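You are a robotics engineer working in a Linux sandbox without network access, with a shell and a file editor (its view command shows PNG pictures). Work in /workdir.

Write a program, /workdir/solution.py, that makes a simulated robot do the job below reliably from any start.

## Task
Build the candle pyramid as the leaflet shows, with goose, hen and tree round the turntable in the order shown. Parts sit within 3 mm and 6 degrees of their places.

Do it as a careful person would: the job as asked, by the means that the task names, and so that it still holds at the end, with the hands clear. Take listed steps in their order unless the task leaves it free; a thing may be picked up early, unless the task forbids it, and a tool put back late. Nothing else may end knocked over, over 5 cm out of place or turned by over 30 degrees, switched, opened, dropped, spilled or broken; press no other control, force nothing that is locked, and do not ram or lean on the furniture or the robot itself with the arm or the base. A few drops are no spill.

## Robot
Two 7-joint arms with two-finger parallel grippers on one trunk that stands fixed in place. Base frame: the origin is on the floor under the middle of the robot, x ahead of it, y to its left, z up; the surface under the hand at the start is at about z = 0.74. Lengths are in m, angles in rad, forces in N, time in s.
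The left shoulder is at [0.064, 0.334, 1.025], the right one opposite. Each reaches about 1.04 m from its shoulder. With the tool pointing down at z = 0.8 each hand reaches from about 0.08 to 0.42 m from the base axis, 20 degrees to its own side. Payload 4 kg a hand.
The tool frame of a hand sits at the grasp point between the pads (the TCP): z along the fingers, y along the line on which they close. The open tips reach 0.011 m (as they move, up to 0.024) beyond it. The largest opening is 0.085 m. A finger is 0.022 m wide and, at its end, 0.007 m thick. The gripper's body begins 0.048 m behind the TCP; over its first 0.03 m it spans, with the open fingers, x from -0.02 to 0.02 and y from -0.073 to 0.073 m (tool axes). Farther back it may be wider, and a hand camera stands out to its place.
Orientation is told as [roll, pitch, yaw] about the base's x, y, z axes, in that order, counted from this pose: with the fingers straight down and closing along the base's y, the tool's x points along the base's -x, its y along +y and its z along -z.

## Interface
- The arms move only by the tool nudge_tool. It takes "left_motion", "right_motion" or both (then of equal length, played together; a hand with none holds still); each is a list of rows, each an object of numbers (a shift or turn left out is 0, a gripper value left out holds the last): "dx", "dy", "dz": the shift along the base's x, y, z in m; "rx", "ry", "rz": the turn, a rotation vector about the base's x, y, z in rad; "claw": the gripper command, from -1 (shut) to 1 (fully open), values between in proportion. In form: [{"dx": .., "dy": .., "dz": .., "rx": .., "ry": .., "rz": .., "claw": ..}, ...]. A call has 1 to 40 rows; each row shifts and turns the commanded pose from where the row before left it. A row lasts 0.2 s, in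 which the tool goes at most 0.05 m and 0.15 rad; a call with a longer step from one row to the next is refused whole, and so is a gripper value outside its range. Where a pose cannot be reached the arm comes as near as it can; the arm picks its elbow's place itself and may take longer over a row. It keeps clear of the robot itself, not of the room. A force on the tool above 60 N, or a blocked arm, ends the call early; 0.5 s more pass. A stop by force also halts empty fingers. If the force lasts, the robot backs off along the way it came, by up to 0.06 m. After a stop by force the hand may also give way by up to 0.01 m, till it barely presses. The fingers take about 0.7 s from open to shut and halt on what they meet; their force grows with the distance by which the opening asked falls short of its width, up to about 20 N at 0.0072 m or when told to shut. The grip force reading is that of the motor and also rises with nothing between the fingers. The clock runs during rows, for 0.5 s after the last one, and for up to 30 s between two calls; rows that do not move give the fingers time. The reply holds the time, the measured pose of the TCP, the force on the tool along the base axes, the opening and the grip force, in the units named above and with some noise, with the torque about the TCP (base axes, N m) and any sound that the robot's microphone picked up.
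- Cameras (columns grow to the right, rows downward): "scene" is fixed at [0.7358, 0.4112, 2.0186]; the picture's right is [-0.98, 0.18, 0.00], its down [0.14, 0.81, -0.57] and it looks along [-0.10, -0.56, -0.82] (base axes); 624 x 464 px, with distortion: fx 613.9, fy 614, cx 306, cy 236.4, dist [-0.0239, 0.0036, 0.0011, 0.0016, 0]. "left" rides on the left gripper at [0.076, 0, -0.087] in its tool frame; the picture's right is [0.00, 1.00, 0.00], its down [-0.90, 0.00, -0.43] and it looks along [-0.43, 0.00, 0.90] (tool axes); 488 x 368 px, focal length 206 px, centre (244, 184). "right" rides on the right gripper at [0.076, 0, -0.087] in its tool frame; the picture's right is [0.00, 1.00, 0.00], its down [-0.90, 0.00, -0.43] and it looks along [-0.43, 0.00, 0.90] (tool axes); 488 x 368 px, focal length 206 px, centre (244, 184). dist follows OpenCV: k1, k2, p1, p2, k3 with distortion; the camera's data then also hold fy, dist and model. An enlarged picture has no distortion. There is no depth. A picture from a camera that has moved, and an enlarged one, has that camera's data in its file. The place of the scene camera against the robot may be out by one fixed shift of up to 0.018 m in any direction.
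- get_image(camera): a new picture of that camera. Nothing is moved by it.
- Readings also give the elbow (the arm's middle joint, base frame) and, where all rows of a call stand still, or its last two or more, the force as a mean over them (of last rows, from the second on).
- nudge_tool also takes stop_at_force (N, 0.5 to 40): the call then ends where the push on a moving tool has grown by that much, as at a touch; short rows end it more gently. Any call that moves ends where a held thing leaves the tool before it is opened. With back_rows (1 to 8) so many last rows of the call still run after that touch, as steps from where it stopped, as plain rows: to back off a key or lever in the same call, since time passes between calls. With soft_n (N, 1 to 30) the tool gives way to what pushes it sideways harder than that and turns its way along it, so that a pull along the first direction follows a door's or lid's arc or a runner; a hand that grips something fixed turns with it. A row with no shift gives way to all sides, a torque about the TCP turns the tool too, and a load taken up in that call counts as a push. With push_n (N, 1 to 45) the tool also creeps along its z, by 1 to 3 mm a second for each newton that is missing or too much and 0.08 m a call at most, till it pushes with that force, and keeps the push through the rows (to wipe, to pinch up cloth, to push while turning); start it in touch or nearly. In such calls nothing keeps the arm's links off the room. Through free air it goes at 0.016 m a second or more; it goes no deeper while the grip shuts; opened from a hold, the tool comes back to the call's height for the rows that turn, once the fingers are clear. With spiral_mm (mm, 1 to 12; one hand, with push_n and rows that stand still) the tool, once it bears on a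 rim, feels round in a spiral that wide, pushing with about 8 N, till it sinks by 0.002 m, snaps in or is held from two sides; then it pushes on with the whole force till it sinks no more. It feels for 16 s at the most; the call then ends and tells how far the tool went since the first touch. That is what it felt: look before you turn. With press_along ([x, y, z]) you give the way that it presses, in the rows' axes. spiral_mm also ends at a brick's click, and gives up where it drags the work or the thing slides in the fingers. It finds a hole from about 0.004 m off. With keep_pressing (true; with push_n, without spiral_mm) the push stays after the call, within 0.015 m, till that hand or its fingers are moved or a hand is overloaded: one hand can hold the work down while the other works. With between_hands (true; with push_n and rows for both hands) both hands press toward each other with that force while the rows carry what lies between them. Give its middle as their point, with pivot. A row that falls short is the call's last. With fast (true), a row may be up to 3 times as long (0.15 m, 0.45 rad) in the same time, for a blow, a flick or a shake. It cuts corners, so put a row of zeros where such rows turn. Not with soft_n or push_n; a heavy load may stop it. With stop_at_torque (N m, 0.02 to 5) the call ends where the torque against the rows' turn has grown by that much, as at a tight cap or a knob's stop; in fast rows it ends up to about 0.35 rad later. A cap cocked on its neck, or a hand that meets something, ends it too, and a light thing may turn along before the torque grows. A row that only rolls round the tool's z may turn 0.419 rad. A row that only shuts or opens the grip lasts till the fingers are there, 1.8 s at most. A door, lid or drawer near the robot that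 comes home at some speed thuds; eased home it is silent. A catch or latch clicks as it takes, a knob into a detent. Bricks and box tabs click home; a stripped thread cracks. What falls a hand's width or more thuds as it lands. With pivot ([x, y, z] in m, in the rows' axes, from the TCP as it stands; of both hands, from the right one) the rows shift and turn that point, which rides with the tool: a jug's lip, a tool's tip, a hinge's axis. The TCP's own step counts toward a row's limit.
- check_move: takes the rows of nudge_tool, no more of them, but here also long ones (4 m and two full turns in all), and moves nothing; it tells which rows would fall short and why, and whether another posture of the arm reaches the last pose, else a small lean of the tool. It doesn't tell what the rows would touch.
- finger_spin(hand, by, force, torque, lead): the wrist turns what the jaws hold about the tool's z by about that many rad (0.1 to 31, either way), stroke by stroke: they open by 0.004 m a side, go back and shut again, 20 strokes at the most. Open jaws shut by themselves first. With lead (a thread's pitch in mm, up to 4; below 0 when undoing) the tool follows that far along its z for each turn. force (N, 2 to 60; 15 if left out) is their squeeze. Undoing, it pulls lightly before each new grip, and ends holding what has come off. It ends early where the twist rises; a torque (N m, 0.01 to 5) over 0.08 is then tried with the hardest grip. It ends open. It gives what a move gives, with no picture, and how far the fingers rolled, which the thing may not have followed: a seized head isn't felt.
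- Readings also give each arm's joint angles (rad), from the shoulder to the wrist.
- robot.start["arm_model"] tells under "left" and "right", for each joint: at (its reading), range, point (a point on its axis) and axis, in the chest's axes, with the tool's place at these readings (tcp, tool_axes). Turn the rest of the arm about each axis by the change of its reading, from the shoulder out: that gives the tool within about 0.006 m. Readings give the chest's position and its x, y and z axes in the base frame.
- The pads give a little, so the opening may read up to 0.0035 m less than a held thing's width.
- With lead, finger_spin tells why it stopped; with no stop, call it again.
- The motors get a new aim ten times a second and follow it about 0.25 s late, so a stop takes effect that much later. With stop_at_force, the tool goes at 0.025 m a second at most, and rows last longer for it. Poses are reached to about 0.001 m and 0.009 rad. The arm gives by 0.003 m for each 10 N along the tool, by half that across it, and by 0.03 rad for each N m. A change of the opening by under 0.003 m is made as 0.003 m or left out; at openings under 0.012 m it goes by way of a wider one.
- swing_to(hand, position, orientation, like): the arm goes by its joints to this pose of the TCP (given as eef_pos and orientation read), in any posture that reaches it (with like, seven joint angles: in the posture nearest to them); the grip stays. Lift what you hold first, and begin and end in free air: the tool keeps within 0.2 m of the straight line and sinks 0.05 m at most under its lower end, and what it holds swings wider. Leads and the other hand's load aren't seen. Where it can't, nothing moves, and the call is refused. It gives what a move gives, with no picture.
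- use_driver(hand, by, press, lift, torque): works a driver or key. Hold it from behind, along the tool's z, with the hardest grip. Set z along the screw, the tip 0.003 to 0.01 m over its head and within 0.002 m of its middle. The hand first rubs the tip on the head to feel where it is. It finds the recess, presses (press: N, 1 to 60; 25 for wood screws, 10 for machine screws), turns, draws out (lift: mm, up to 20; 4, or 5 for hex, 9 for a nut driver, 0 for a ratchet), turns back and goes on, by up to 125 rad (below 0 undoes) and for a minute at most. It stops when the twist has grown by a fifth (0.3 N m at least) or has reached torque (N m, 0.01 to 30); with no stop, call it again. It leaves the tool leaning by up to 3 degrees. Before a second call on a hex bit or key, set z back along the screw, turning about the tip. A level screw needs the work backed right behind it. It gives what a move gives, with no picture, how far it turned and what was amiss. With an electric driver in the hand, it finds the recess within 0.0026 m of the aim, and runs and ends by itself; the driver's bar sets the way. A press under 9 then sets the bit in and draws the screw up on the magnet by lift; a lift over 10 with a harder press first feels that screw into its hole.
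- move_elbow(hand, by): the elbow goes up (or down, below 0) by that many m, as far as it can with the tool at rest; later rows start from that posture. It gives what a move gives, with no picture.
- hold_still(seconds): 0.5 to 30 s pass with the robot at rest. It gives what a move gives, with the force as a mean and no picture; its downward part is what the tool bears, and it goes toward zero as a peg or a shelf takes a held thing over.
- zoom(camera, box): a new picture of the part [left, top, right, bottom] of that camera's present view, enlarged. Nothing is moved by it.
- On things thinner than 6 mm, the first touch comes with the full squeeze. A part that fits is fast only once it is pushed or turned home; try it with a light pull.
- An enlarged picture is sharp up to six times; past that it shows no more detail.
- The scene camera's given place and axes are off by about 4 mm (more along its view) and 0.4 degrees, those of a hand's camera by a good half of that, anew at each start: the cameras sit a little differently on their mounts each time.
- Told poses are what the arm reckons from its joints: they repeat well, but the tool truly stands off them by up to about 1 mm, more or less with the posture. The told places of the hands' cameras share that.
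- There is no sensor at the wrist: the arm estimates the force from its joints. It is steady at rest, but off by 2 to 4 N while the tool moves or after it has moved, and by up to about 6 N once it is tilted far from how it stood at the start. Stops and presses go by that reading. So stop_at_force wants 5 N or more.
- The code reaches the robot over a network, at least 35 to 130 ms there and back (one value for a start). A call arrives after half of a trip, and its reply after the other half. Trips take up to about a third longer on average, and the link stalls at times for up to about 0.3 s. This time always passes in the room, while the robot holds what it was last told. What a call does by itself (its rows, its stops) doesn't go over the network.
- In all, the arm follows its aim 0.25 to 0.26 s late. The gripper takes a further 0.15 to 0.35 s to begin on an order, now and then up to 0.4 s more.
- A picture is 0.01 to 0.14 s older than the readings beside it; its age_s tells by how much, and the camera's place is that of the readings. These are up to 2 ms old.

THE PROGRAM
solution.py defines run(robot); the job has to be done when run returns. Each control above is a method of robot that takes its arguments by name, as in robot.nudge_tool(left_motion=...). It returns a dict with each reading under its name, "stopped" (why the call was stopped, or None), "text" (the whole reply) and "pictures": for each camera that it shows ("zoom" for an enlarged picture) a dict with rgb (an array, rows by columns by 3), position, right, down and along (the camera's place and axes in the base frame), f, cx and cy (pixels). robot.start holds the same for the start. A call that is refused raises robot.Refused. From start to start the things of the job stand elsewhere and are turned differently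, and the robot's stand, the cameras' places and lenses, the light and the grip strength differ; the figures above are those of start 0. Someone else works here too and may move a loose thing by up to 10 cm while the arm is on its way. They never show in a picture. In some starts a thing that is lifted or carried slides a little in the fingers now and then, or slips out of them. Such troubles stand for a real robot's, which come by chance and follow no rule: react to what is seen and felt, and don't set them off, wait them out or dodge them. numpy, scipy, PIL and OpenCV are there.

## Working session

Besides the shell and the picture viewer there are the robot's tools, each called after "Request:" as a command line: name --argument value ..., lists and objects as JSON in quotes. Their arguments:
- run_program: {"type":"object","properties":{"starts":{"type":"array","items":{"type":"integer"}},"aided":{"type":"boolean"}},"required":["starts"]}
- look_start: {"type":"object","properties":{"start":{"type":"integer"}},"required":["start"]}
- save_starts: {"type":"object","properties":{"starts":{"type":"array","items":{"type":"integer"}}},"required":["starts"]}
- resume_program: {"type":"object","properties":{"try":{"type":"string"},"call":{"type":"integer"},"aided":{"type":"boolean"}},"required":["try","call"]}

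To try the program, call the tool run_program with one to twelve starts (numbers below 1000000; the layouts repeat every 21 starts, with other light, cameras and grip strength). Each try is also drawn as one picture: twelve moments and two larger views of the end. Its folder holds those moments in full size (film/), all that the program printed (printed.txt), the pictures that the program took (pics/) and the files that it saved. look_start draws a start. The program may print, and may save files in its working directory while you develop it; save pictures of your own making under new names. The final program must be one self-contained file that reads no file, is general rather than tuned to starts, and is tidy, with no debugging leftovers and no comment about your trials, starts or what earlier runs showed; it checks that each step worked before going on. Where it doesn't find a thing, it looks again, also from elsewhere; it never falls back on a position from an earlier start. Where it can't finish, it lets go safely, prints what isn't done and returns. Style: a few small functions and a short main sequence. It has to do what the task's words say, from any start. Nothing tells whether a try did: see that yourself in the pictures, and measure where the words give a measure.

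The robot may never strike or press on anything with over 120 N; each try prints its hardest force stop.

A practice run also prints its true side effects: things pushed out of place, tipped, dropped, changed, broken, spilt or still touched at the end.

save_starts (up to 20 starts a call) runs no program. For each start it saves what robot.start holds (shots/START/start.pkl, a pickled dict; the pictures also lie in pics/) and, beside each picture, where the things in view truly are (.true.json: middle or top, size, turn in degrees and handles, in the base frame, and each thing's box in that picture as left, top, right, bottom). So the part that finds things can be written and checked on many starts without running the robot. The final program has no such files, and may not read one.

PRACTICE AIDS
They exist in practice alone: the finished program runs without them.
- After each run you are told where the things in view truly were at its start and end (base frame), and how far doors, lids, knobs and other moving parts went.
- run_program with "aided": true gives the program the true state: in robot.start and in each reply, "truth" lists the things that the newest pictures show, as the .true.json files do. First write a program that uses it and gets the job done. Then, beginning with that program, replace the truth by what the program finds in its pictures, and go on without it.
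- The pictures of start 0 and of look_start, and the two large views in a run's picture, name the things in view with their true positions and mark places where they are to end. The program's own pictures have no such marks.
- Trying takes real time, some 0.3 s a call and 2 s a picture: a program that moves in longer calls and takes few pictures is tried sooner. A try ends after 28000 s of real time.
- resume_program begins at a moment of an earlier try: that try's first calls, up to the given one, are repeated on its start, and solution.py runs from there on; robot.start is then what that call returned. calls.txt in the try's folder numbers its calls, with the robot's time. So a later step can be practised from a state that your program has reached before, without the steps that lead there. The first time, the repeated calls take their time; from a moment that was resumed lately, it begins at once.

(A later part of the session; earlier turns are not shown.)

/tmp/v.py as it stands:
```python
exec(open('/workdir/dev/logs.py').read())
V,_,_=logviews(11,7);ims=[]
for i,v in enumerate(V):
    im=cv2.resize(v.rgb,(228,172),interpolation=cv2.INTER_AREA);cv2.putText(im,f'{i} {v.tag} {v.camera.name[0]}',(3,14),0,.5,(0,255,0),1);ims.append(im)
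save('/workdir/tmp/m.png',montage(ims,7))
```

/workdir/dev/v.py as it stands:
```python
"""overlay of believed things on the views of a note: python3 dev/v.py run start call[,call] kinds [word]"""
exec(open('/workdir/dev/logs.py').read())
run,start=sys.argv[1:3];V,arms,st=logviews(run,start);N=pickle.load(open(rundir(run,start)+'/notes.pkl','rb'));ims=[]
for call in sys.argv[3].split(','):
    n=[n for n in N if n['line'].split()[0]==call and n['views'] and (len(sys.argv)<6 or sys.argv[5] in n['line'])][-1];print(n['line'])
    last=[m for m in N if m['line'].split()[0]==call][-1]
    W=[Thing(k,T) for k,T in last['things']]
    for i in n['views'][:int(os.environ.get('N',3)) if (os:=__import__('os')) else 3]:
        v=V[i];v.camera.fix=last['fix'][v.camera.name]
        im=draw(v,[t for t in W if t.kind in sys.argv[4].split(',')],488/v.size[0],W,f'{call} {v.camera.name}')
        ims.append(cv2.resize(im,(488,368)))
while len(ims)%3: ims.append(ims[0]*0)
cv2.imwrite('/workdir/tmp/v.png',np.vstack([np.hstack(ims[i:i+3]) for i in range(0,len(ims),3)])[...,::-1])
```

View /workdir/tmp/v.png

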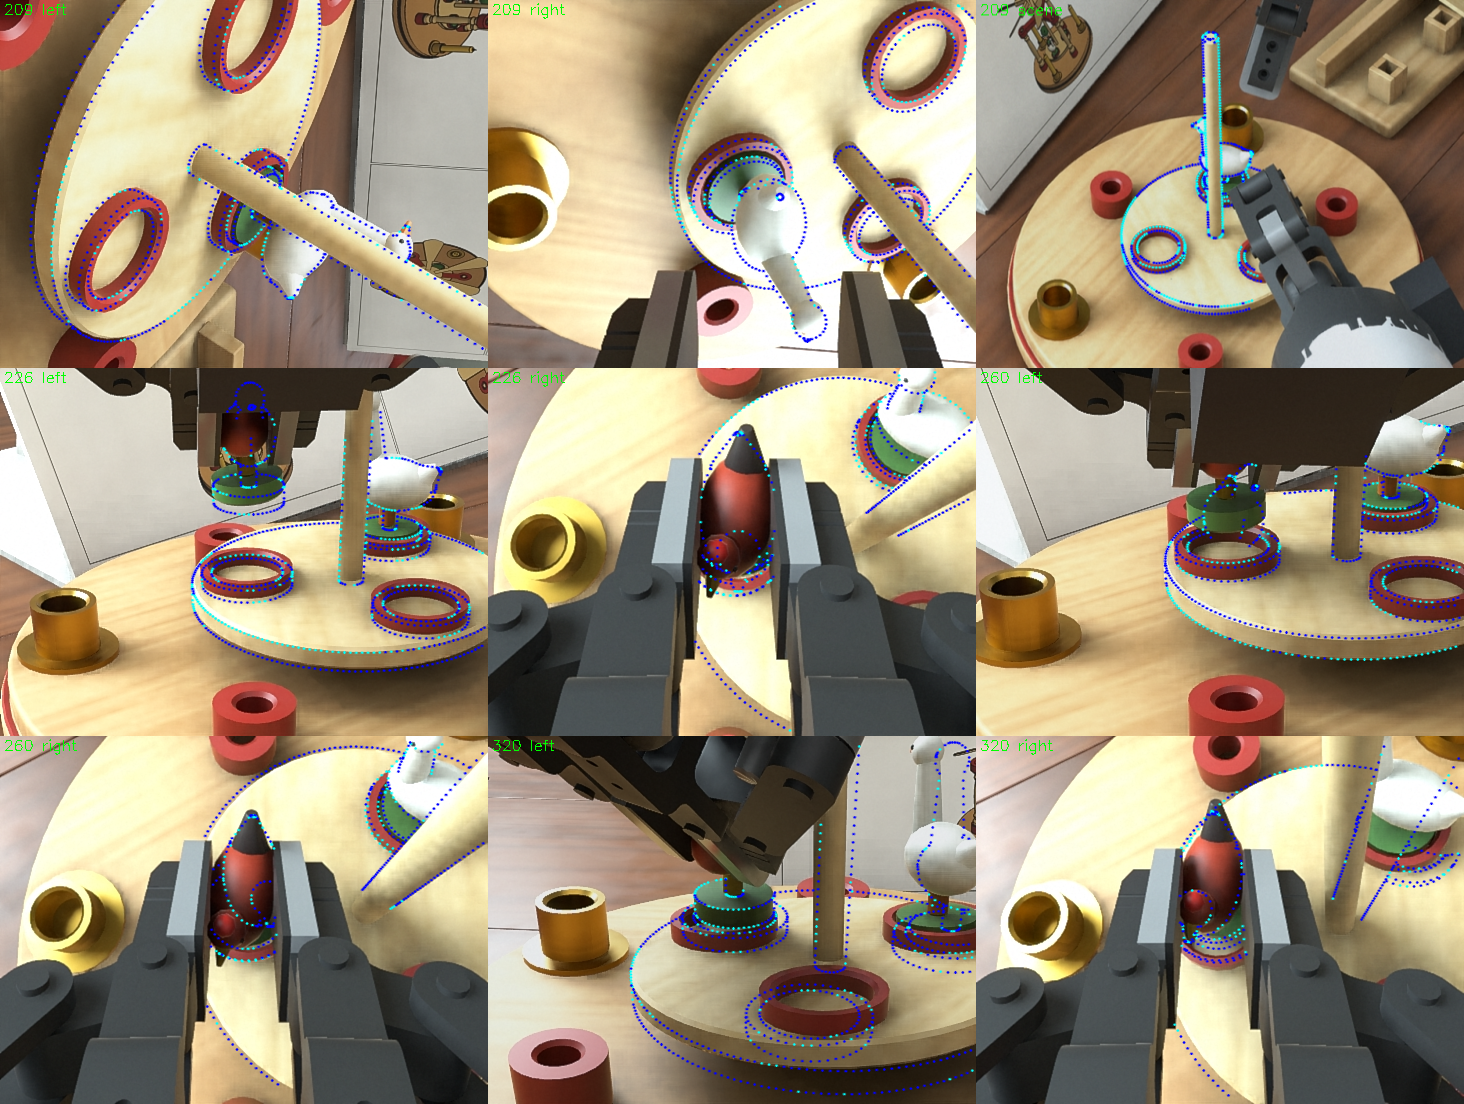

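```bash
cd /workdir; cat src/d_view.py src/e_fit.py src/g_arm.py
```

```text
# ---------------------------------------------------------------- pictures

class Camera:
    """A camera with the correction to its told pose, as far as that is known."""

    def __init__(self, name, shift, turn):
        self.name, self.fix = name, np.eye(4)
        self.spread = np.repeat([shift, turn], 3)


class View:
    """One picture, with its camera's pose and the robot's own parts that stand in it."""

    def __init__(self, picture, camera, body=None, enlarged=False):
        self.rgb, self.camera, self.body, self.enlarged = picture["rgb"], camera, body, enlarged
        axes = np.array([picture[k] for k in ("right", "down", "along")]).T
        self.told = pose(picture["position"], axes=Rotation.from_matrix(axes).as_matrix())
        self.f, self.centre = picture["f"], np.array([picture["cx"], picture["cy"]]) - PIXEL_ORIGIN
        self.size = np.array(self.rgb.shape[1::-1])
        self.slip, self.cache = np.eye(4), {}

    @property
    def T(self):
        return self.slip @ self.told @ self.camera.fix

    def project(self, points):
        T = self.T
        local = (points - T[:3, 3]) @ T[:3, :3]
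        depth = np.maximum(local[..., 2], 1e-3)
        return local[..., :2] / depth[..., None] * self.f + self.centre, depth

    def shows(self, pixels, border=2):
        return ((pixels > border) & (pixels < self.size - 1 - border)).all(-1)

    def smooth(self, sigma):
        """Log colour, blurred by about sigma pixels."""
        level = max(0, round(2 * np.log2(sigma / 0.8)))
        if level not in self.cache:
            image = cv2.GaussianBlur(self.rgb.astype(np.float32), (0, 0), 0.8 * 2 ** (level / 2))
            self.cache[level] = np.log(image + 90)
        return self.cache[level]


def sample(image, pixels):
    flat = np.asarray(pixels, np.float32).reshape(-1, 2)
    padded = np.zeros(((len(flat) + 511) // 512 * 512, 2), np.float32)
    padded[:len(flat)] = flat
    values = cv2.remap(image, padded.reshape(-1, 512, 2), None, cv2.INTER_LINEAR, borderMode=cv2.BORDER_REPLICATE)
    return values.reshape((-1,) + image.shape[2:])[:len(flat)].reshape(pixels.shape[:-1] + image.shape[2:])


def in_sight(eye, points, things, body):
    """Which points can be seen from the eye, past these things and the robot's hands and links."""
    hands, middles, radii = body
    reach, rays = norm(points - eye), unit(points - eye)
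    shapes = [(t.shape, t.T) for t in things] + hands
    bounds = np.array([np.r_[T[:3, :3] @ shape.middle + T[:3, 3], shape.radius] for shape, T in shapes])
    middles, radii = np.vstack([bounds[:, :3], middles]) - eye, np.r_[bounds[:, 3], radii]
    along = np.clip(rays @ middles.T, 0, reach[:, None])
    crossed = (middles ** 2).sum(1) - 2 * along * (rays @ middles.T) + along ** 2 < radii ** 2
    outside = norm(middles) > radii + 0.01
    seen = ~(crossed & outside)[:, len(shapes):].any(1)
    for (shape, T), near in zip(shapes, crossed.T):
        if (near := near & seen).any():
            back = inv(T)
            seen[near] = ~shape.hides(apply(back, points[near]), apply(back, eye[None])[0])
    return seen


def contour(thing, view, others=(), count=300):
    """Visible points and directions of a thing's outline and sharp edges, in its own frame."""
    edges = thing.shape.edges
    to_eye = unit(apply(inv(thing.T), view.T[None, :3, 3]) - edges[:, :3])
    left, right = (edges[:, 6:9] * to_eye).sum(1), (edges[:, 9:12] * to_eye).sum(1)
    edges = edges[((left > 0) != (right > 0)) | ((edges[:, 12] > 0) & (np.maximum(left, right) > 0.1))]
    edges = edges[view.shows(view.project(apply(thing.T, edges[:, :3]))[0], 3)]
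    if len(edges):
        length = np.cumsum(edges[:, 13])
        edges = edges[np.unique(np.searchsorted(length, np.linspace(0, length[-1], 2 * count, endpoint=False)))]
        edges = edges[in_sight(view.T[:3, 3], apply(thing.T, edges[:, :3]), dict.fromkeys([thing, *others]), view.body)]
    return edges[:, :6]


def edge_normals(view, points, directions):
    """Pixels of edge points, the edges' normals in the picture and the pixels' change per metre."""
    pixels, depth = view.project(points)
    run = unit(view.project(points + MM * directions)[0] - pixels)
    normals = np.stack([-run[..., 1], run[..., 0]], -1)
    lean = -(normals * (pixels - view.centre)).sum(-1, keepdims=True)
    return pixels, normals, np.concatenate([normals * view.f, lean], -1) / depth[..., None] @ view.T[:3, :3].T


def find_edges(view, pixels, normals, reach):
    """Offsets and strengths of the three best colour edges within reach pixels along each normal."""
    step = max(0.7, reach / 12)
    offsets = np.arange(-14, 15) * step
    run = normals[:, ::-1] * [1, -1]
    line = pixels[:, None] + offsets[:, None] * normals[:, None]
    profile = sum(sample(view.smooth(step), line + k * step * run[:, None]) for k in (-3, -1.5, 0, 1.5, 3)) / 5
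    change = profile[:, 2:] - profile[:, :-2]
    slope = np.hypot(change.mean(2), 2 * change.std(2))
    before, here, after = slope[:, :-2], slope[:, 1:-1], slope[:, 2:]
    peaks = np.where((here >= before) & (here > after) & (here > EDGE_FLOOR), here, 0)
    where = offsets[2:-2] + step * (before - after) / (2 * np.minimum(before - 2 * here + after, -1e-9))
    best = np.argsort(-peaks / (1 + (offsets[2:-2] / reach) ** 2), 1)[:, :3]
    return np.take_along_axis(where, best, 1), np.take_along_axis(peaks, best, 1)


# ---------------------------------------------------------------- fitting shapes to pictures

class Thing:
    """A thing in the room and what is believed of its pose."""

    def __init__(self, kind, T, seat=None):
        self.kind, self.shape, self.T = kind, SHAPES[kind], np.array(T)
        self.match, self.mismatch, self.score = 0.0, 0.0, 0.0
        self.seat, self.failures, self.cramped = seat, 0, None


def twist_rows(points, pull, origin):
    return np.c_[pull, np.cross(points - origin, pull)]


def fit(things, views, spreads, others=(), reach=4 * MM, calibrate=False):
    """Move the things till their edges lie on the pictures' edges, and return the poses' standard errors.

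    A spread tells how far a pose may be out (three shifts, three turns, base axes). Where several
    views are given each may slip a little, and with calibrate their cameras are corrected too.
    """
    cameras = list(dict.fromkeys(v.camera for v in views)) if calibrate else []
    slipping = views if len(views) > 1 else []
    items = list(things) + cameras + slipping
    column = {id(item): slice(6 * k, 6 * k + 6) for k, item in enumerate(items)}
    prior = np.concatenate(list(spreads) + [c.spread for c in cameras] + [VIEW_SLIP] * len(slipping)) ** -2.0
    total, information = np.zeros(len(prior)), np.diag(prior)
    for view in views:
        view.slip = np.eye(4)
    for stage in np.geomspace(reach, 0.7 * MM, 2 + max(1, int(2 * np.log2(reach / MM)))):
        rows, offsets, strengths, scales = [], [], [], []
        for thing, view in itertools.product(things, views):
            edges = contour(thing, view, list(things) + list(others), 150 if stage > 1.5 * MM else 300)
            if len(edges) < 5:
                continue
            points = apply(thing.T, edges[:, :3])
            pixels, normals, pull = edge_normals(view, points, edges[:, 3:] @ thing.T[:3, :3].T)
            span = max(3.0, stage * np.median(norm(pull)))
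            J, eye = np.zeros((len(points), len(prior))), view.T
            J[:, column[id(thing)]] = twist_rows(points, pull, thing.T[:3, 3])
            if slipping:
                J[:, column[id(view)]] = -twist_rows(points, pull, eye[:3, 3])
            if calibrate:
                J[:, column[id(view.camera)]] = -twist_rows(points, pull, eye[:3, 3]) @ np.kron(np.eye(2), eye[:3, :3])
            offset, strength = find_edges(view, pixels, normals, span)
            rows.append(J), offsets.append(offset), strengths.append(strength), scales.append(np.full(len(J), span))
        if not rows:
            break
        J, offsets, strengths, scales = map(np.concatenate, (rows, offsets, strengths, scales))
        step, information = robust_step(J, offsets, strengths, scales, prior, total)
        total += step
        for thing in things:
            thing.T = moved(thing.T, step[column[id(thing)]])
        for view in slipping:
            view.slip = moved(view.T, step[column[id(view)]]) @ inv(view.T) @ view.slip
        for camera in cameras:
            camera.fix = camera.fix @ moved(np.eye(4), step[column[id(camera)]])
    for thing in things:
        thing.match, thing.mismatch = match(thing, views, list(things) + list(others))
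    for view in views:
        view.slip = np.eye(4)
    return np.sqrt(np.diag(np.linalg.inv(information)))[:6 * len(things)].reshape(-1, 6)


def robust_step(J, offsets, strengths, scales, prior, total):
    """Least squares in which each point follows its likeliest edge and strays count for little."""
    step = np.zeros(len(prior))
    trust = strengths / (strengths + 3 * EDGE_FLOOR)
    for width in (0.6, 0.5, 0.4, 0.3, 0.25, 0.2):
        errors = (offsets - (J @ step)[:, None]) / (width * scales[:, None])
        weights = trust / (1 + errors ** 2) ** 2
        pick = np.arange(len(J)), weights.argmax(1)
        weight = weights[pick] / (2 * width * scales) ** 2
        information = (J.T * weight) @ J + np.diag(prior)
        step = np.linalg.solve(information, J.T @ (weight * offsets[pick]) - prior * total)
    return step, information


def match(thing, views, others=(), slack=0.35 * MM):
    """The shares of a thing's visible edges that the pictures bear out and belie; both are low if few are seen."""
    hits = [np.zeros(0, bool)]
    for view in views:
        edges = contour(thing, view, others)
        if len(edges):
            pixels, normals, pull = edge_normals(view, apply(thing.T, edges[:, :3]), edges[:, 3:] @ thing.T[:3, :3].T)
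            span = max(1.0, slack * np.median(norm(pull)))
            offsets, strengths = find_edges(view, pixels, normals, 3 * span)
            hits.append(((abs(offsets) < span) & (strengths > 1.5 * EDGE_FLOOR)).any(1))
    hits = np.concatenate(hits)
    return hits.sum() / (len(hits) + 12), (~hits).sum() / (len(hits) + 12)


# ---------------------------------------------------------------- the robot's body

TOOL_DOWN = np.diag([-1.0, 1.0, -1.0])
FULL_OPENING = 0.085
POST_RADIUS = 0.06
HAND_CAMERA = pose((0.076, 0, -0.087), axes=np.array([[0, -0.903, -0.4297], [1, 0, 0], [0, -0.4297, 0.903]]))
BALL = unit(np.random.default_rng(1).normal(size=(300, 3)))


def finger_tip(opening):
    """How far the finger tips reach beyond the TCP."""
    return np.sqrt(0.05715 ** 2 - (opening / 2 - 0.0049) ** 2) - 0.032


def link(start, end, radius, half_width):
    ends = np.vstack([polar(radius, np.arange(0, 360, 45))[:, :2] + at for at in (start, end)])
    return [Solid([(x, y, z) for x in (-half_width, half_width) for y, z in ends], OTHER, 4)]


@functools.cache
def hand_shape(opening_mm):
    half, tip = opening_mm / 2, finger_tip(opening_mm * MM) / MM
    solids = block((-20, 20), (-19, 19), (-80, -48), OTHER, spacing=4)
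    solids += block((-30, 30), (-42, 42), (-105, -74), OTHER, 8, spacing=6)
    for side in (np.array([1, 1]), np.array([-1, 1])):
        inner, outer = np.array([half + 7.8, tip - 44.6]), np.array([half + 25.7, tip - 51])
        elbow = np.array([54.5 + 7.6 * half / 42.5, -63 - 24 * half / 42.5])
        solids += block((-11, 11), sorted(side[0] * np.array([half, half + 7])), (tip - 37.5, tip), OTHER)
        solids += link(side * (half + 7, tip - 24), side * outer, 6, 13.5) + link(side * inner, side * outer, 6, 13.5)
        solids += link(side * (12.7, -76.6), side * inner, 6, 19.5) + link(side * outer, side * elbow, 6, 13.5)
        solids += link(side * (30.6, -83), side * elbow, 6, 10)
    return Shape(solids)


@functools.cache
def hand_points(opening_mm):
    """Places and radii of small balls on the hand's skin, close together at the finger tips."""
    shape = hand_shape(opening_mm)
    points = np.vstack([shape.corners, shape.skin[:, :3]])
    size = np.select([points[:, 2] > 0.002, points[:, 2] > -0.04], [0.003, 0.005], 0.009)
    keep = np.unique(np.c_[np.round(points / size[:, None]), size], axis=0, return_index=True)[1]
    return points[keep], 0.7 * (size[keep] - 0.003)


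def whole_mm(opening):
    return 2 * round(opening / (2 * MM))


WRIST_BALLS = np.array([[0, 0, -0.115, 0.043], [0, 0, -0.145, 0.046], [0, 0, -0.175, 0.046], [0, 0, -0.21, 0.046],
                        [0.08, 0, -0.1, 0.034], [0.05, 0, -0.115, 0.025],
                        [-0.055, 0.022, -0.165, 0.028], [-0.055, -0.022, -0.165, 0.028]])


class Arm:
    """One arm: its kinematics, its latest readings and what it holds."""

    def __init__(self, start, side):
        model, chest = start["arm_model"][side], np.array(start["chest position"])
        self.side, self.limits = side, np.array(model["range"])
        self.points, self.axes = np.array(model["point"]) + chest, unit(model["axis"])
        self.home = pose(model["tcp"] + chest, axes=Rotation.from_matrix(np.transpose(model["tool_axes"])).as_matrix())
        for j, angle in enumerate(model["at"]):
            back = pose(self.points[j], -angle * self.axes[j]) @ pose(-self.points[j])
            self.points[j:], self.axes[j:] = apply(back, self.points[j:]), self.axes[j:] @ back[:3, :3].T
            self.home = back @ self.home
        self.shoulder = np.r_[self.points[0, :2], self.points[1, 2]]
        self.lengths = np.diff(np.r_[self.points[[1, 3, 5], 2], self.home[2, 3]])
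        self.camera = Camera(side, 3 * MM, 0.3 * DEG)
        self.held, self.grip, self.width = None, np.eye(4), 0.0
        self.read(start)
        self.aim = self.T

    def read(self, reply):
        get = lambda name: np.array(reply[f"{self.side}_{name}"])
        self.T = pose(get("eef_pos"), axes=Rotation.from_euler("xyz", get("orientation")).as_matrix() @ TOOL_DOWN)
        self.q, self.opening, self.force = get("joint angles"), float(get("gripper_width")), get("force")
        if self.held:
            self.held.T = self.T @ self.grip

    def forward(self, q):
        """Tool poses, and the joints' places and axes, for a stack of postures."""
        R, shift, places, axes = np.eye(3), np.zeros((len(q), 3)), [], []
        for point, axis, angle in zip(self.points, self.axes, q.T[:, :, None, None]):
            places.append(R @ point + shift)
            K = np.cross(np.eye(3), axis)
            R = R @ (np.eye(3) + np.sin(angle) * K + (1 - np.cos(angle)) * K @ K)
            axes.append(R @ axis)
            shift = places[-1] - R @ point
        return pose(shift, axes=R) @ self.home, np.stack(places, 1), np.stack(axes, 1)

    def follow(self, q, T):
        """The postures next to q that put the tool at T, and whether they do within the joints' ranges."""
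        q = np.broadcast_to(q, np.broadcast_shapes(q.shape, T.shape[:-2] + (7,))).reshape(-1, 7)
        for _ in range(7):
            tool, places, axes = self.forward(q)
            error = gap(tool, T)
            J = np.concatenate([np.cross(axes, tool[:, None, :3, 3] - places), axes], 2)
            step = (J @ np.linalg.solve(J.transpose(0, 2, 1) @ J + 1e-5 * np.eye(6), error[..., None]))[..., 0]
            q = q + step / np.maximum(1, norm(step) / 0.4)[:, None]
        return q, (norm(error) < 5e-4) & (self.slack(q) > 0.06)

    def sweep(self, q, tools):
        """The postures that lead from q through these tool poses, or None."""
        way = [q]
        for T in tools:
            (q,), (ok,) = self.follow(q, T[None])
            if not ok or q[3] < 0.25 or abs(q - way[-1]).max() > 0.7:
                return None
            way.append(q)
        return way

    def slack(self, q):
        return np.minimum(q - self.limits[:, 0], self.limits[:, 1] - q).min(-1)

    def postures(self, T):
        """Rough postures for a stack of tool poses, with what each costs (infinite: out of reach)."""
        upper, lower, hand = self.lengths
        reach = T[:, None, :3, 3] - hand * T[:, None, :3, 2] - self.shoulder
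        bend = (norm(reach) ** 2 - upper ** 2 - lower ** 2) / (2 * upper * lower)
        elbow = np.arccos(np.clip(bend, -1, 1))
        lift = np.arctan2(lower * np.sin(elbow), upper + lower * bend)[..., None]
        swivel, out = np.linspace(-1.2, 1.2, 7), unit(reach)
        aside = unit(np.cross(Z, out))
        up = np.cos(swivel)[:, None] * np.cross(out, aside) + np.sin(swivel)[:, None] * aside
        z, y = np.cos(lift) * out + np.sin(lift) * up, np.cross(up, out)
        arm = np.stack([np.cross(y, z), y, z], -1)
        fore = arm @ pose(turn=elbow[..., None] * Y)[..., :3, :3]
        wrist = np.swapaxes(fore, -1, -2) @ T[:, None, :3, :3] @ self.home[:3, :3].T
        elbow = np.broadcast_to(elbow[..., None], z.shape[:2] + (1,))
        q = np.hstack([np.concatenate([zyz(arm, 1), elbow, zyz(wrist, k)], -1) for k in (1, -1)])
        q *= np.sign(self.axes.sum(1))
        cost = (0.25 * np.tile(swivel, 2) ** 2 + 6 * np.maximum(0.4 - self.slack(q), 0)
                + 2 * np.maximum(0.35 - abs(q[..., 5]), 0) + 1.5 * np.maximum(0.6 - q[..., 3], 0))
        return q, np.where((self.slack(q) > 0.12) & (q[..., 3] > 0.25), cost, np.inf)

    def balls(self, q):
        """Middles and radii of balls that enclose the links and the wrist, for a stack of postures."""
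        tool, places, _ = self.forward(q)
        runs = [(1, 3, 8), (3, 5, 7), (5, 6, 3)]
        middles = [places[:, a, None] + np.linspace(0.2 * (a == 1), 1, n, endpoint=False)[:, None]
                   * (places[:, b] - places[:, a])[:, None] for a, b, n in runs]
        radii = np.r_[np.repeat([0.065, 0.058, 0.055], [8, 7, 3]), WRIST_BALLS[:, 3]]
        return np.concatenate(middles + [apply(tool, WRIST_BALLS[:, :3])], 1), radii, tool

    def mount_room(self, middles, radii):
        """The least room between each set of balls and the posts that the arms stand on."""
        offsets = np.concatenate([middles[:, 11:] - self.shoulder, middles - self.shoulder * [1, -1, 1]], 1)
        return (norm(np.maximum(offsets, [-9, -9, 0])) - np.r_[radii[11:], radii] - POST_RADIUS).min(1)

    def hand(self, opening=None):
        return hand_shape(whole_mm(self.opening if opening is None else opening))

    def cloud(self, q=None):
        """Points on the skin of the arm and its load."""
        middles, radii, tool = self.balls((self.q if q is None else q)[None])
        balls = middles[0][:, None] + radii[:, None, None] * BALL
        load = [apply(tool[0] @ self.grip, self.held.shape.skin[:, :3])] if self.held else []
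        return np.vstack([balls.reshape(-1, 3), apply(tool[0], self.hand().skin[:, :3])] + load)


def body_of(arms, q=None):
    """The hands' shapes, and balls for the rest of the arms, as they stand now (or would in posture q)."""
    middles, radii, tools = zip(*[arm.balls((arm.q if q is None else q)[None]) for arm in arms])
    return [(arm.hand(), T[0]) for arm, T in zip(arms, tools)], np.hstack(middles)[0], 0.92 * np.hstack(radii)


def zyz(R, way):
    return np.stack([np.arctan2(way * R[..., 1, 2], way * R[..., 0, 2]), way * np.arccos(np.clip(R[..., 2, 2], -1, 1)),
                     np.arctan2(way * R[..., 2, 1], -way * R[..., 2, 0])], -1)
```

```bash
cd /workdir; python3 dev/n.py 16 16 | cut -c1-330
```

```text
 r
21 t=29 c=10 base base(0.79) v4,6,8,10 [0.4744 0.7236 0.7378]
 r
81 t=92 c=42 calib base(0.77) stand(0.74) rack(0.68) [1.9 0.3 -4.8 | -0.0 -0.2 0.1] [1.7 1.8 4.8 | -0.0 0.0 -0.2] [-15.0 2.6 4.0 | 0.3 0.1 0.1]
81 t=92 c=117 surveyed []
81 t=92 c=133 turntable: Pl0.3 8 grip Pl0.1 8 8 down 7 7 [0.0 0.2 -0.3 | -0.3 0.0 -0.0]
109 t=154 c=143 goose: Pl0.9 7 grip Pl0.5 r 6 6 down 6 6 [1.3 0.9 -0.8 | 0.1 0.3 -2.2]
135 t=193 c=151 hen: Pl0.9 8 grip Pl0.6 8 7 down 7 8 [-0.9 0.7 0.5 | 0.2 0.7 0.5]
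162 t=234 c=158 tree: Pl0.2 r 9 grip Pl0.1 r 9 9 9 down 9 9 [-0.8 -0.1 0.9 | 0.2 0.1 -0.0]
198 t=277 c=163 column: Pl0.1 7 grip Pl0.0 7 7 down 8 7 [-0.2 -0.6 -0.4 | -0.0 -0.0 0.0] Pl0.1 7 grip Pl0.1 r 7 8 down 8 7 [-0.3 -0.7 -0.5 | -0.1 0.0 -0.0] Pl0.3 8 grip Pl0.2 r 8 8 down 8 8 [-0.0 -0.8 -0.2 | 0.1 0.2 -0.0]
289 t=381 c=184 yoke: Pl0.3 9 grip Pl0.2 8 8 down 8 8 [-0.3 0.1 -0.2 | -0.2 0.2 -0.3]
319 t=424 c=192 candle: Pl0.2 r 8 grip Pl0.1 r 7 6 8(!4) 7 down 8 8 [-0.5 0.1 -0.3 | 0.0 0.1 0.0] Pl0.3 9 grip Pl0.1 8 8 down 8 9 [-0.2 0.1 0.7 | 0.0 -0.1 0.0] Pl0.3 9 grip
396 t=514 c=206 candle: Pl0.1 8 8 down 8 9 [0.5 0.1 -0.4 | -0.1 -0.4 -0.0]
417 t=538 c=212 hub: Pl0.1 9 grip Pl0.1 9 9 down 9 9 [0.2 -0.9 -0.6 | 0.0 -0.0 0.0]
445 t=566 c=218 vane: Pl0.4 r r 9 grip Pl0.3 r 9 8 9 7 down 8 7 9 8 [0.3 -0.5 0.7 | -0.0 3.2 0.2] Pl0.4 9 grip Pl0.2 9 8 9 9 down 9 8 9 9 [0.7 -0.1 0.9 | -0.3 3.4 0.3] Pl0.5 r r 9 grip
518 t=669 c=230 vane: Pl0.3 r r r LOW0.24(!10) 7
528 t=692 c=234 trouble the hub is not seen where it should be
 r
539 t=705 c=235 doubted rack(0.68) (np.float64(0.05254237288135593), np.float64(0.9271186440677966)) rack(0.05) [0.2 -0.5 -0.4 | 0.4 -0.8 0.6]
539 t=705 c=235 doubted vane(0.92) (np.float64(0.2191780821917808), np.float64(0.726027397260274)) vane(0.89) [-1.9 -0.1 0.3 | -0.4 -1.1 6.2]
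539 t=705 c=235 doubted vane(0.81) (np.float64(0.22119815668202766), np.float64(0.7235023041474654)) vane(0.29) [-0.2 -1.2 -1.9 | -1.1 -0.3 2.1]
539 t=705 c=235 doubted vane(0.87) (np.float64(0.21285140562248997), np.float64(0.7389558232931727)) vane(0.35) [-2.0 -1.7 -0.9 | 1.7 0.5 0.6]
539 t=705 c=235 review v258,259,260,261,262,263,264 [rack vane]
549 t=722 c=239 found rack(0.11) -0.1085
549 t=722 c=241 found vane(0.76) 0.3884
549 t=722 c=243 found vane(0.35) -0.1293
549 t=722 c=244 found rack(0.09) 0
549 t=722 c=246 found vane(0.38) 0
553 t=734 c=249 found rack(0.39) 0.0875
553 t=734 c=252 found vane(0.43) 0.1555
553 t=734 c=254 found rack(0.31) 0.07554
553 t=734 c=257 found vane(0.34) 0.2447
557 t=746 c=260 found rack(0.18) 0.008669
557 t=746 c=264 found vane(0.44) 0.02836
557 t=746 c=266 found rack(0.17) 0.01477
557 t=746 c=269 found vane(0.74) 0.0383
561 t=759 c=272 found rack(0.14) 0.02494
561 t=759 c=275 found rack(0.20) -0.03573
562 t=759 c=276 vane: Pl0.2 r 8 9 [-0.6 -1.8 41.7 | -3.1 3.9 -3.9] Pl0.1 8 9 8 9 down 8 9 8 9 [0.7 -0.1 1.1 | -0.6 3.5 0.2] Pl5.7x r LOW0.44(!1) grip
599 t=809 c=282 trouble the left hand did not get its hold on the vane
 r
609 t=821 c=282 review v297,298,299,300,301,302,303 [rack]
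609 t=821 c=285 vane: Pl6.7x 9(!4) grip Pl5.2x r 9 grip Pr0.4 r 6 6(!24) [-0.2 -1.6 46.7 | -0.3 0.5 -0.1] Pr0.3 7 6(!24) [-1.6 1.5 17.4 | 0.4 -1.0 -0.5] Pr0.3 8 8 8 8 down 8 8 8 8 [0.4 0.2 1.0 | -0.4 3.3 -0.6]
663 t=886 c=297 vane: Pl7.3x@-35 r grip Pl6.5x r LOW0.44(!11) Pl6.6x LOW0.41(!1) gripSTOP
691 t=942 c=304 trouble the left hand did not get its hold on the vane
699 t=947 c=304 doubted column(0.73) (np.float64(0.39864864864864863), np.float64(0.5202702702702703)) column(0.30) [0.9 0.2 -0.0 | -1.0 0.1 0.0]
699 t=947 c=304 doubted vane(0.92) (np.float64(0.2892561983471074), np.float64(0.6611570247933884)) vane(0.21) [-1.8 -0.8 -0.5 | 1.6 -0.8 0.1]
699 t=947 c=305 review v333,334,335,336,337,338 [rack column vane]
 r
712 t=968 c=308 found rack(0.11) 0.079
712 t=968 c=312 found column(0.20) -0.003029
712 t=968 c=314 found rack(0.11) -0.01688
712 t=968 c=317 found column(0.15) -0.03283
 r
744 t=1025 c=323 found rack(0.92) 0.346
744 t=1025 c=326 calib base(0.78) stand(0.92) rack(0.92) [-12.6 0.2 2.6 | 0.2 -0.1 0.2] [1.6 1.7 -5.6 | 0.1 -0.2 0.1] [0.5 1.7 3.6 | -0.1 0.0 -0.1]
744 t=1025 c=331 found column(0.10) 0.05136
744 t=1025 c=337 found column(0.15) -0.1261
 r
756 t=1072 c=344 found column(0.36) -0.0261
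756 t=1072 c=349 found column(0.12) -0.03775
769 t=1103 c=359 found column(0.17) -0.07238
769 t=1103 c=365 found column(0.19) -0.08189
770 t=1103 c=365 trouble no way was found to bring a column to its place
778 t=1120 c=366 doubted vane(0.41) (np.float64(0.48031496062992124), np.float64(0.4251968503937008)) vane(0.61) [-1.8 -1.3 -0.4 | -3.2 -1.1 -1.5]
778 t=1120 c=366 review v375,376,377,378,379,380 [column]
791 t=1143 c=371 found column(0.24) 0.04597
791 t=1143 c=375 found column(0.22) 0.009398
 r r
808 t=1178 c=382 found column(0.16) -0.04602
808 t=1178 c=388 found column(0.10) 0.04311
 r
819 t=1211 c=394 found column(0.40) 0.02756
819 t=1211 c=398 found column(0.09) -0.07509
836 t=1246 c=407 found column(0.10) -0.02589
836 t=1246 c=412 found column(0.09) -0.03129
837 t=1246 c=412 trouble no way was found to bring a column to its place
845 t=1260 c=413 doubted vane(0.41) (np.float64(0.47244094488188976), np.float64(0.4330708661417323)) vane(0.64) [-1.7 -1.2 -0.4 | -3.6 -1.3 -1.2]
845 t=1260 c=413 review v407,408,409,410,411,412 [column]
858 t=1283 c=417 found column(0.28) 0.007419
858 t=1283 c=419 found column(0.28) 0.0354
 r
874 t=1314 c=424 found column(0.11) 0.04182
874 t=1314 c=428 found column(0.11) 0.01869
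 r
886 t=1344 c=434 found column(0.12) 0.02633
886 t=1344 c=438 found column(0.11) -0.06809
903 t=1384 c=446 found column(0.11) -0.07881
903 t=1384 c=452 found column(0.11) -0.0947
904 t=1384 c=453 trouble no way was found to bring a column to its place
```

```bash
cd /workdir; export OPENBLAS_NUM_THREADS=1; python3 dev/n.py 16 16 518 539 | cut -c1-150; N=7 python3 dev/v.py 16 16 528,539 hub,vane,rack,column,base review 2>&1 | tail -3;  N=7 python3 dev/v.py 16 16 527,539 hub,vane,rack,column,base 2>&1 | tail -3
```

```text
518 plan vane 0.2531 left [198] [0.0102] 0
518 refused the way bends too much
521 refused the way bends too much
522 refused swing_to was refused: it found no way there; nothing moved
528 locate hub(0.24) v255,256,257 4 [-1.0 -8.8 3.8 | -5.3 -16.6 -14.5]
528 locate vane(0.73) v255,256,257 1 [-0.6 1.0 2.0 | 1.5 0.7 -1.8]
528 measure vane(0.73) hub(0.18) v255,256,257 [0.8 -0.4 -0.2 | -0.2 -0.7 0.5]
528 trouble the hub is not seen where it should be
530 refused the way bends too much
539 doubted rack(0.68) (np.float64(0.05254237288135593), np.float64(0.9271186440677966)) rack(0.05) [0.2 -0.5 -0.4 | 0.4 -0.8 0.6]
539 doubted vane(0.92) (np.float64(0.2191780821917808), np.float64(0.726027397260274)) vane(0.89) [-1.9 -0.1 0.3 | -0.4 -1.1 6.2]
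539 doubted vane(0.81) (np.float64(0.22119815668202766), np.float64(0.7235023041474654)) vane(0.29) [-0.2 -1.2 -1.9 | -1.1 -0.3 2.1]
539 doubted vane(0.87) (np.float64(0.21285140562248997), np.float64(0.7389558232931727)) vane(0.35) [-2.0 -1.7 -0.9 | 1.7 0.5 0.6]
539 review v258,259,260,261,262,263,264 [rack vane]
    n=[n for n in N if n['line'].split()[0]==call and n['views'] and (len(sys.argv)<6 or sys.argv[5] in n['line'])][-1];print(n['line'])
      ~~~~~~~~~~~~~~~~~~~~~~~~~~~~~~~~~~~~~~~~~~~~~~~~~~~~~~~~~~~~~~~~~~~~~~~~~~~~~~~~~~~~~~~~~~~~~~~~~~~~~~~~~~~~~^^^^
IndexError: list index out of range
    n=[n for n in N if n['line'].split()[0]==call and n['views'] and (len(sys.argv)<6 or sys.argv[5] in n['line'])][-1];print(n['line'])
      ~~~~~~~~~~~~~~~~~~~~~~~~~~~~~~~~~~~~~~~~~~~~~~~~~~~~~~~~~~~~~~~~~~~~~~~~~~~~~~~~~~~~~~~~~~~~~~~~~~~~~~~~~~~~~^^^^
IndexError: list index out of range
```

View /workdir/tmp/v.png

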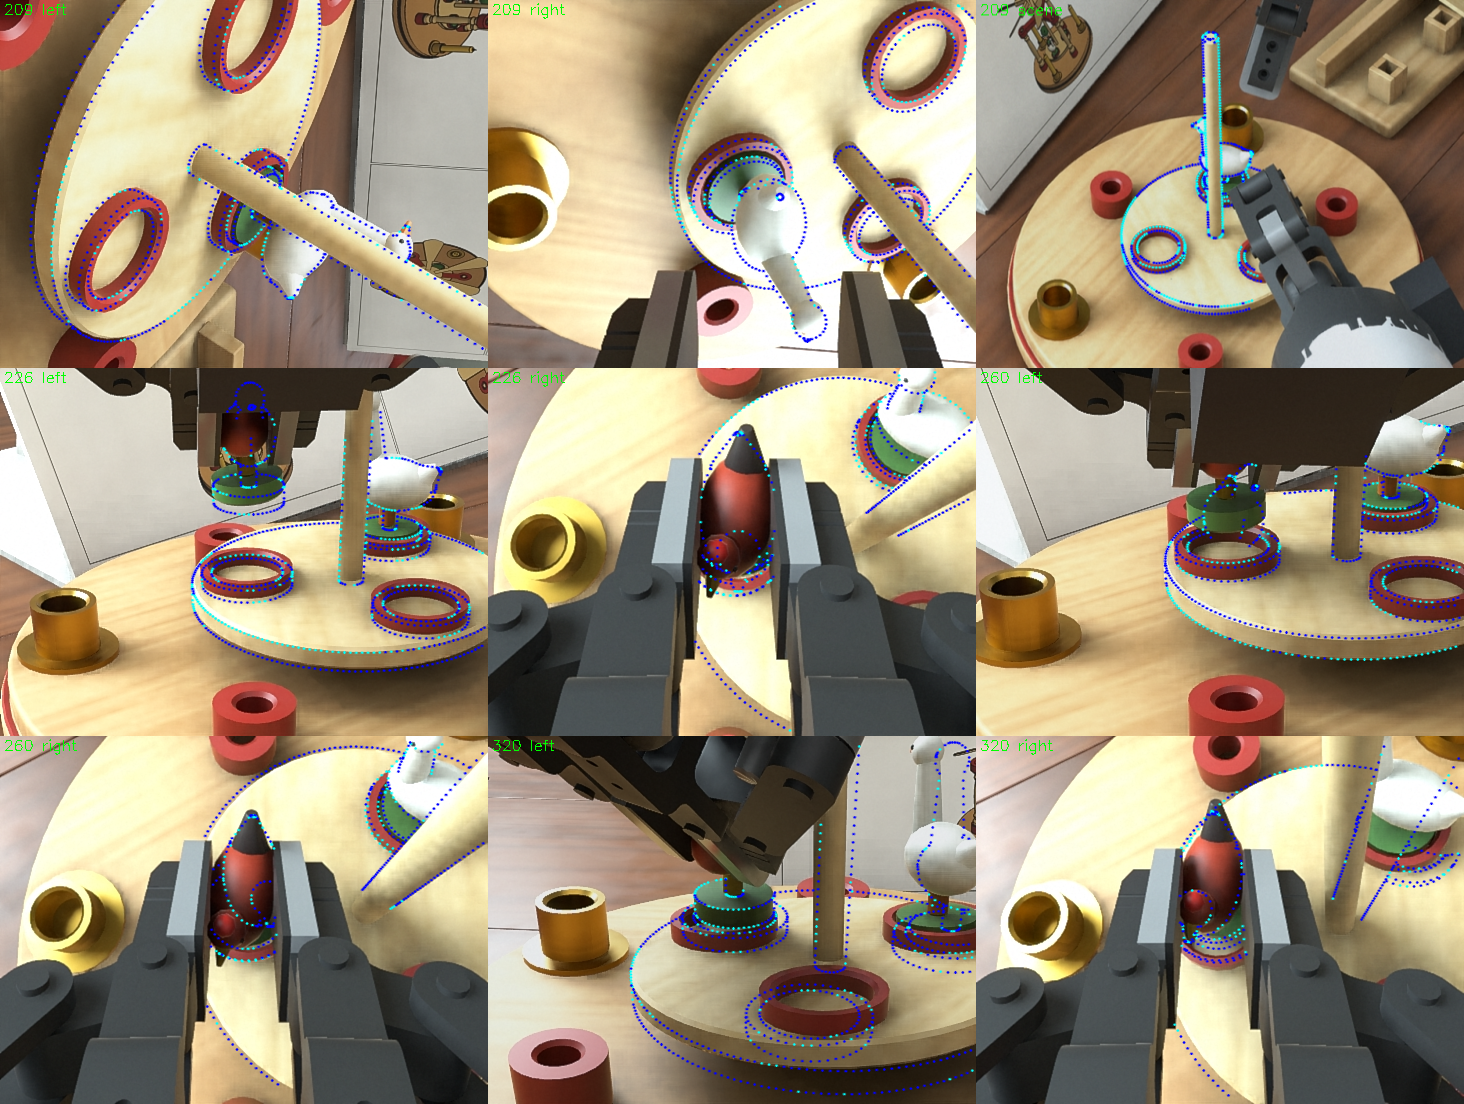

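```bash
cd /workdir; export OPENBLAS_NUM_THREADS=1; rm tmp/v.png; N=3 python3 dev/v.py 16 16 528,539 hub,vane,rack,column,base 2>&1 | tail -3
```

```text
528 t=692 c=234 measure vane(0.73) hub(0.18) v255,256,257 [0.8 -0.4 -0.2 | -0.2 -0.7 0.5]
539 t=705 c=235 review v258,259,260,261,262,263,264 [rack vane]
```

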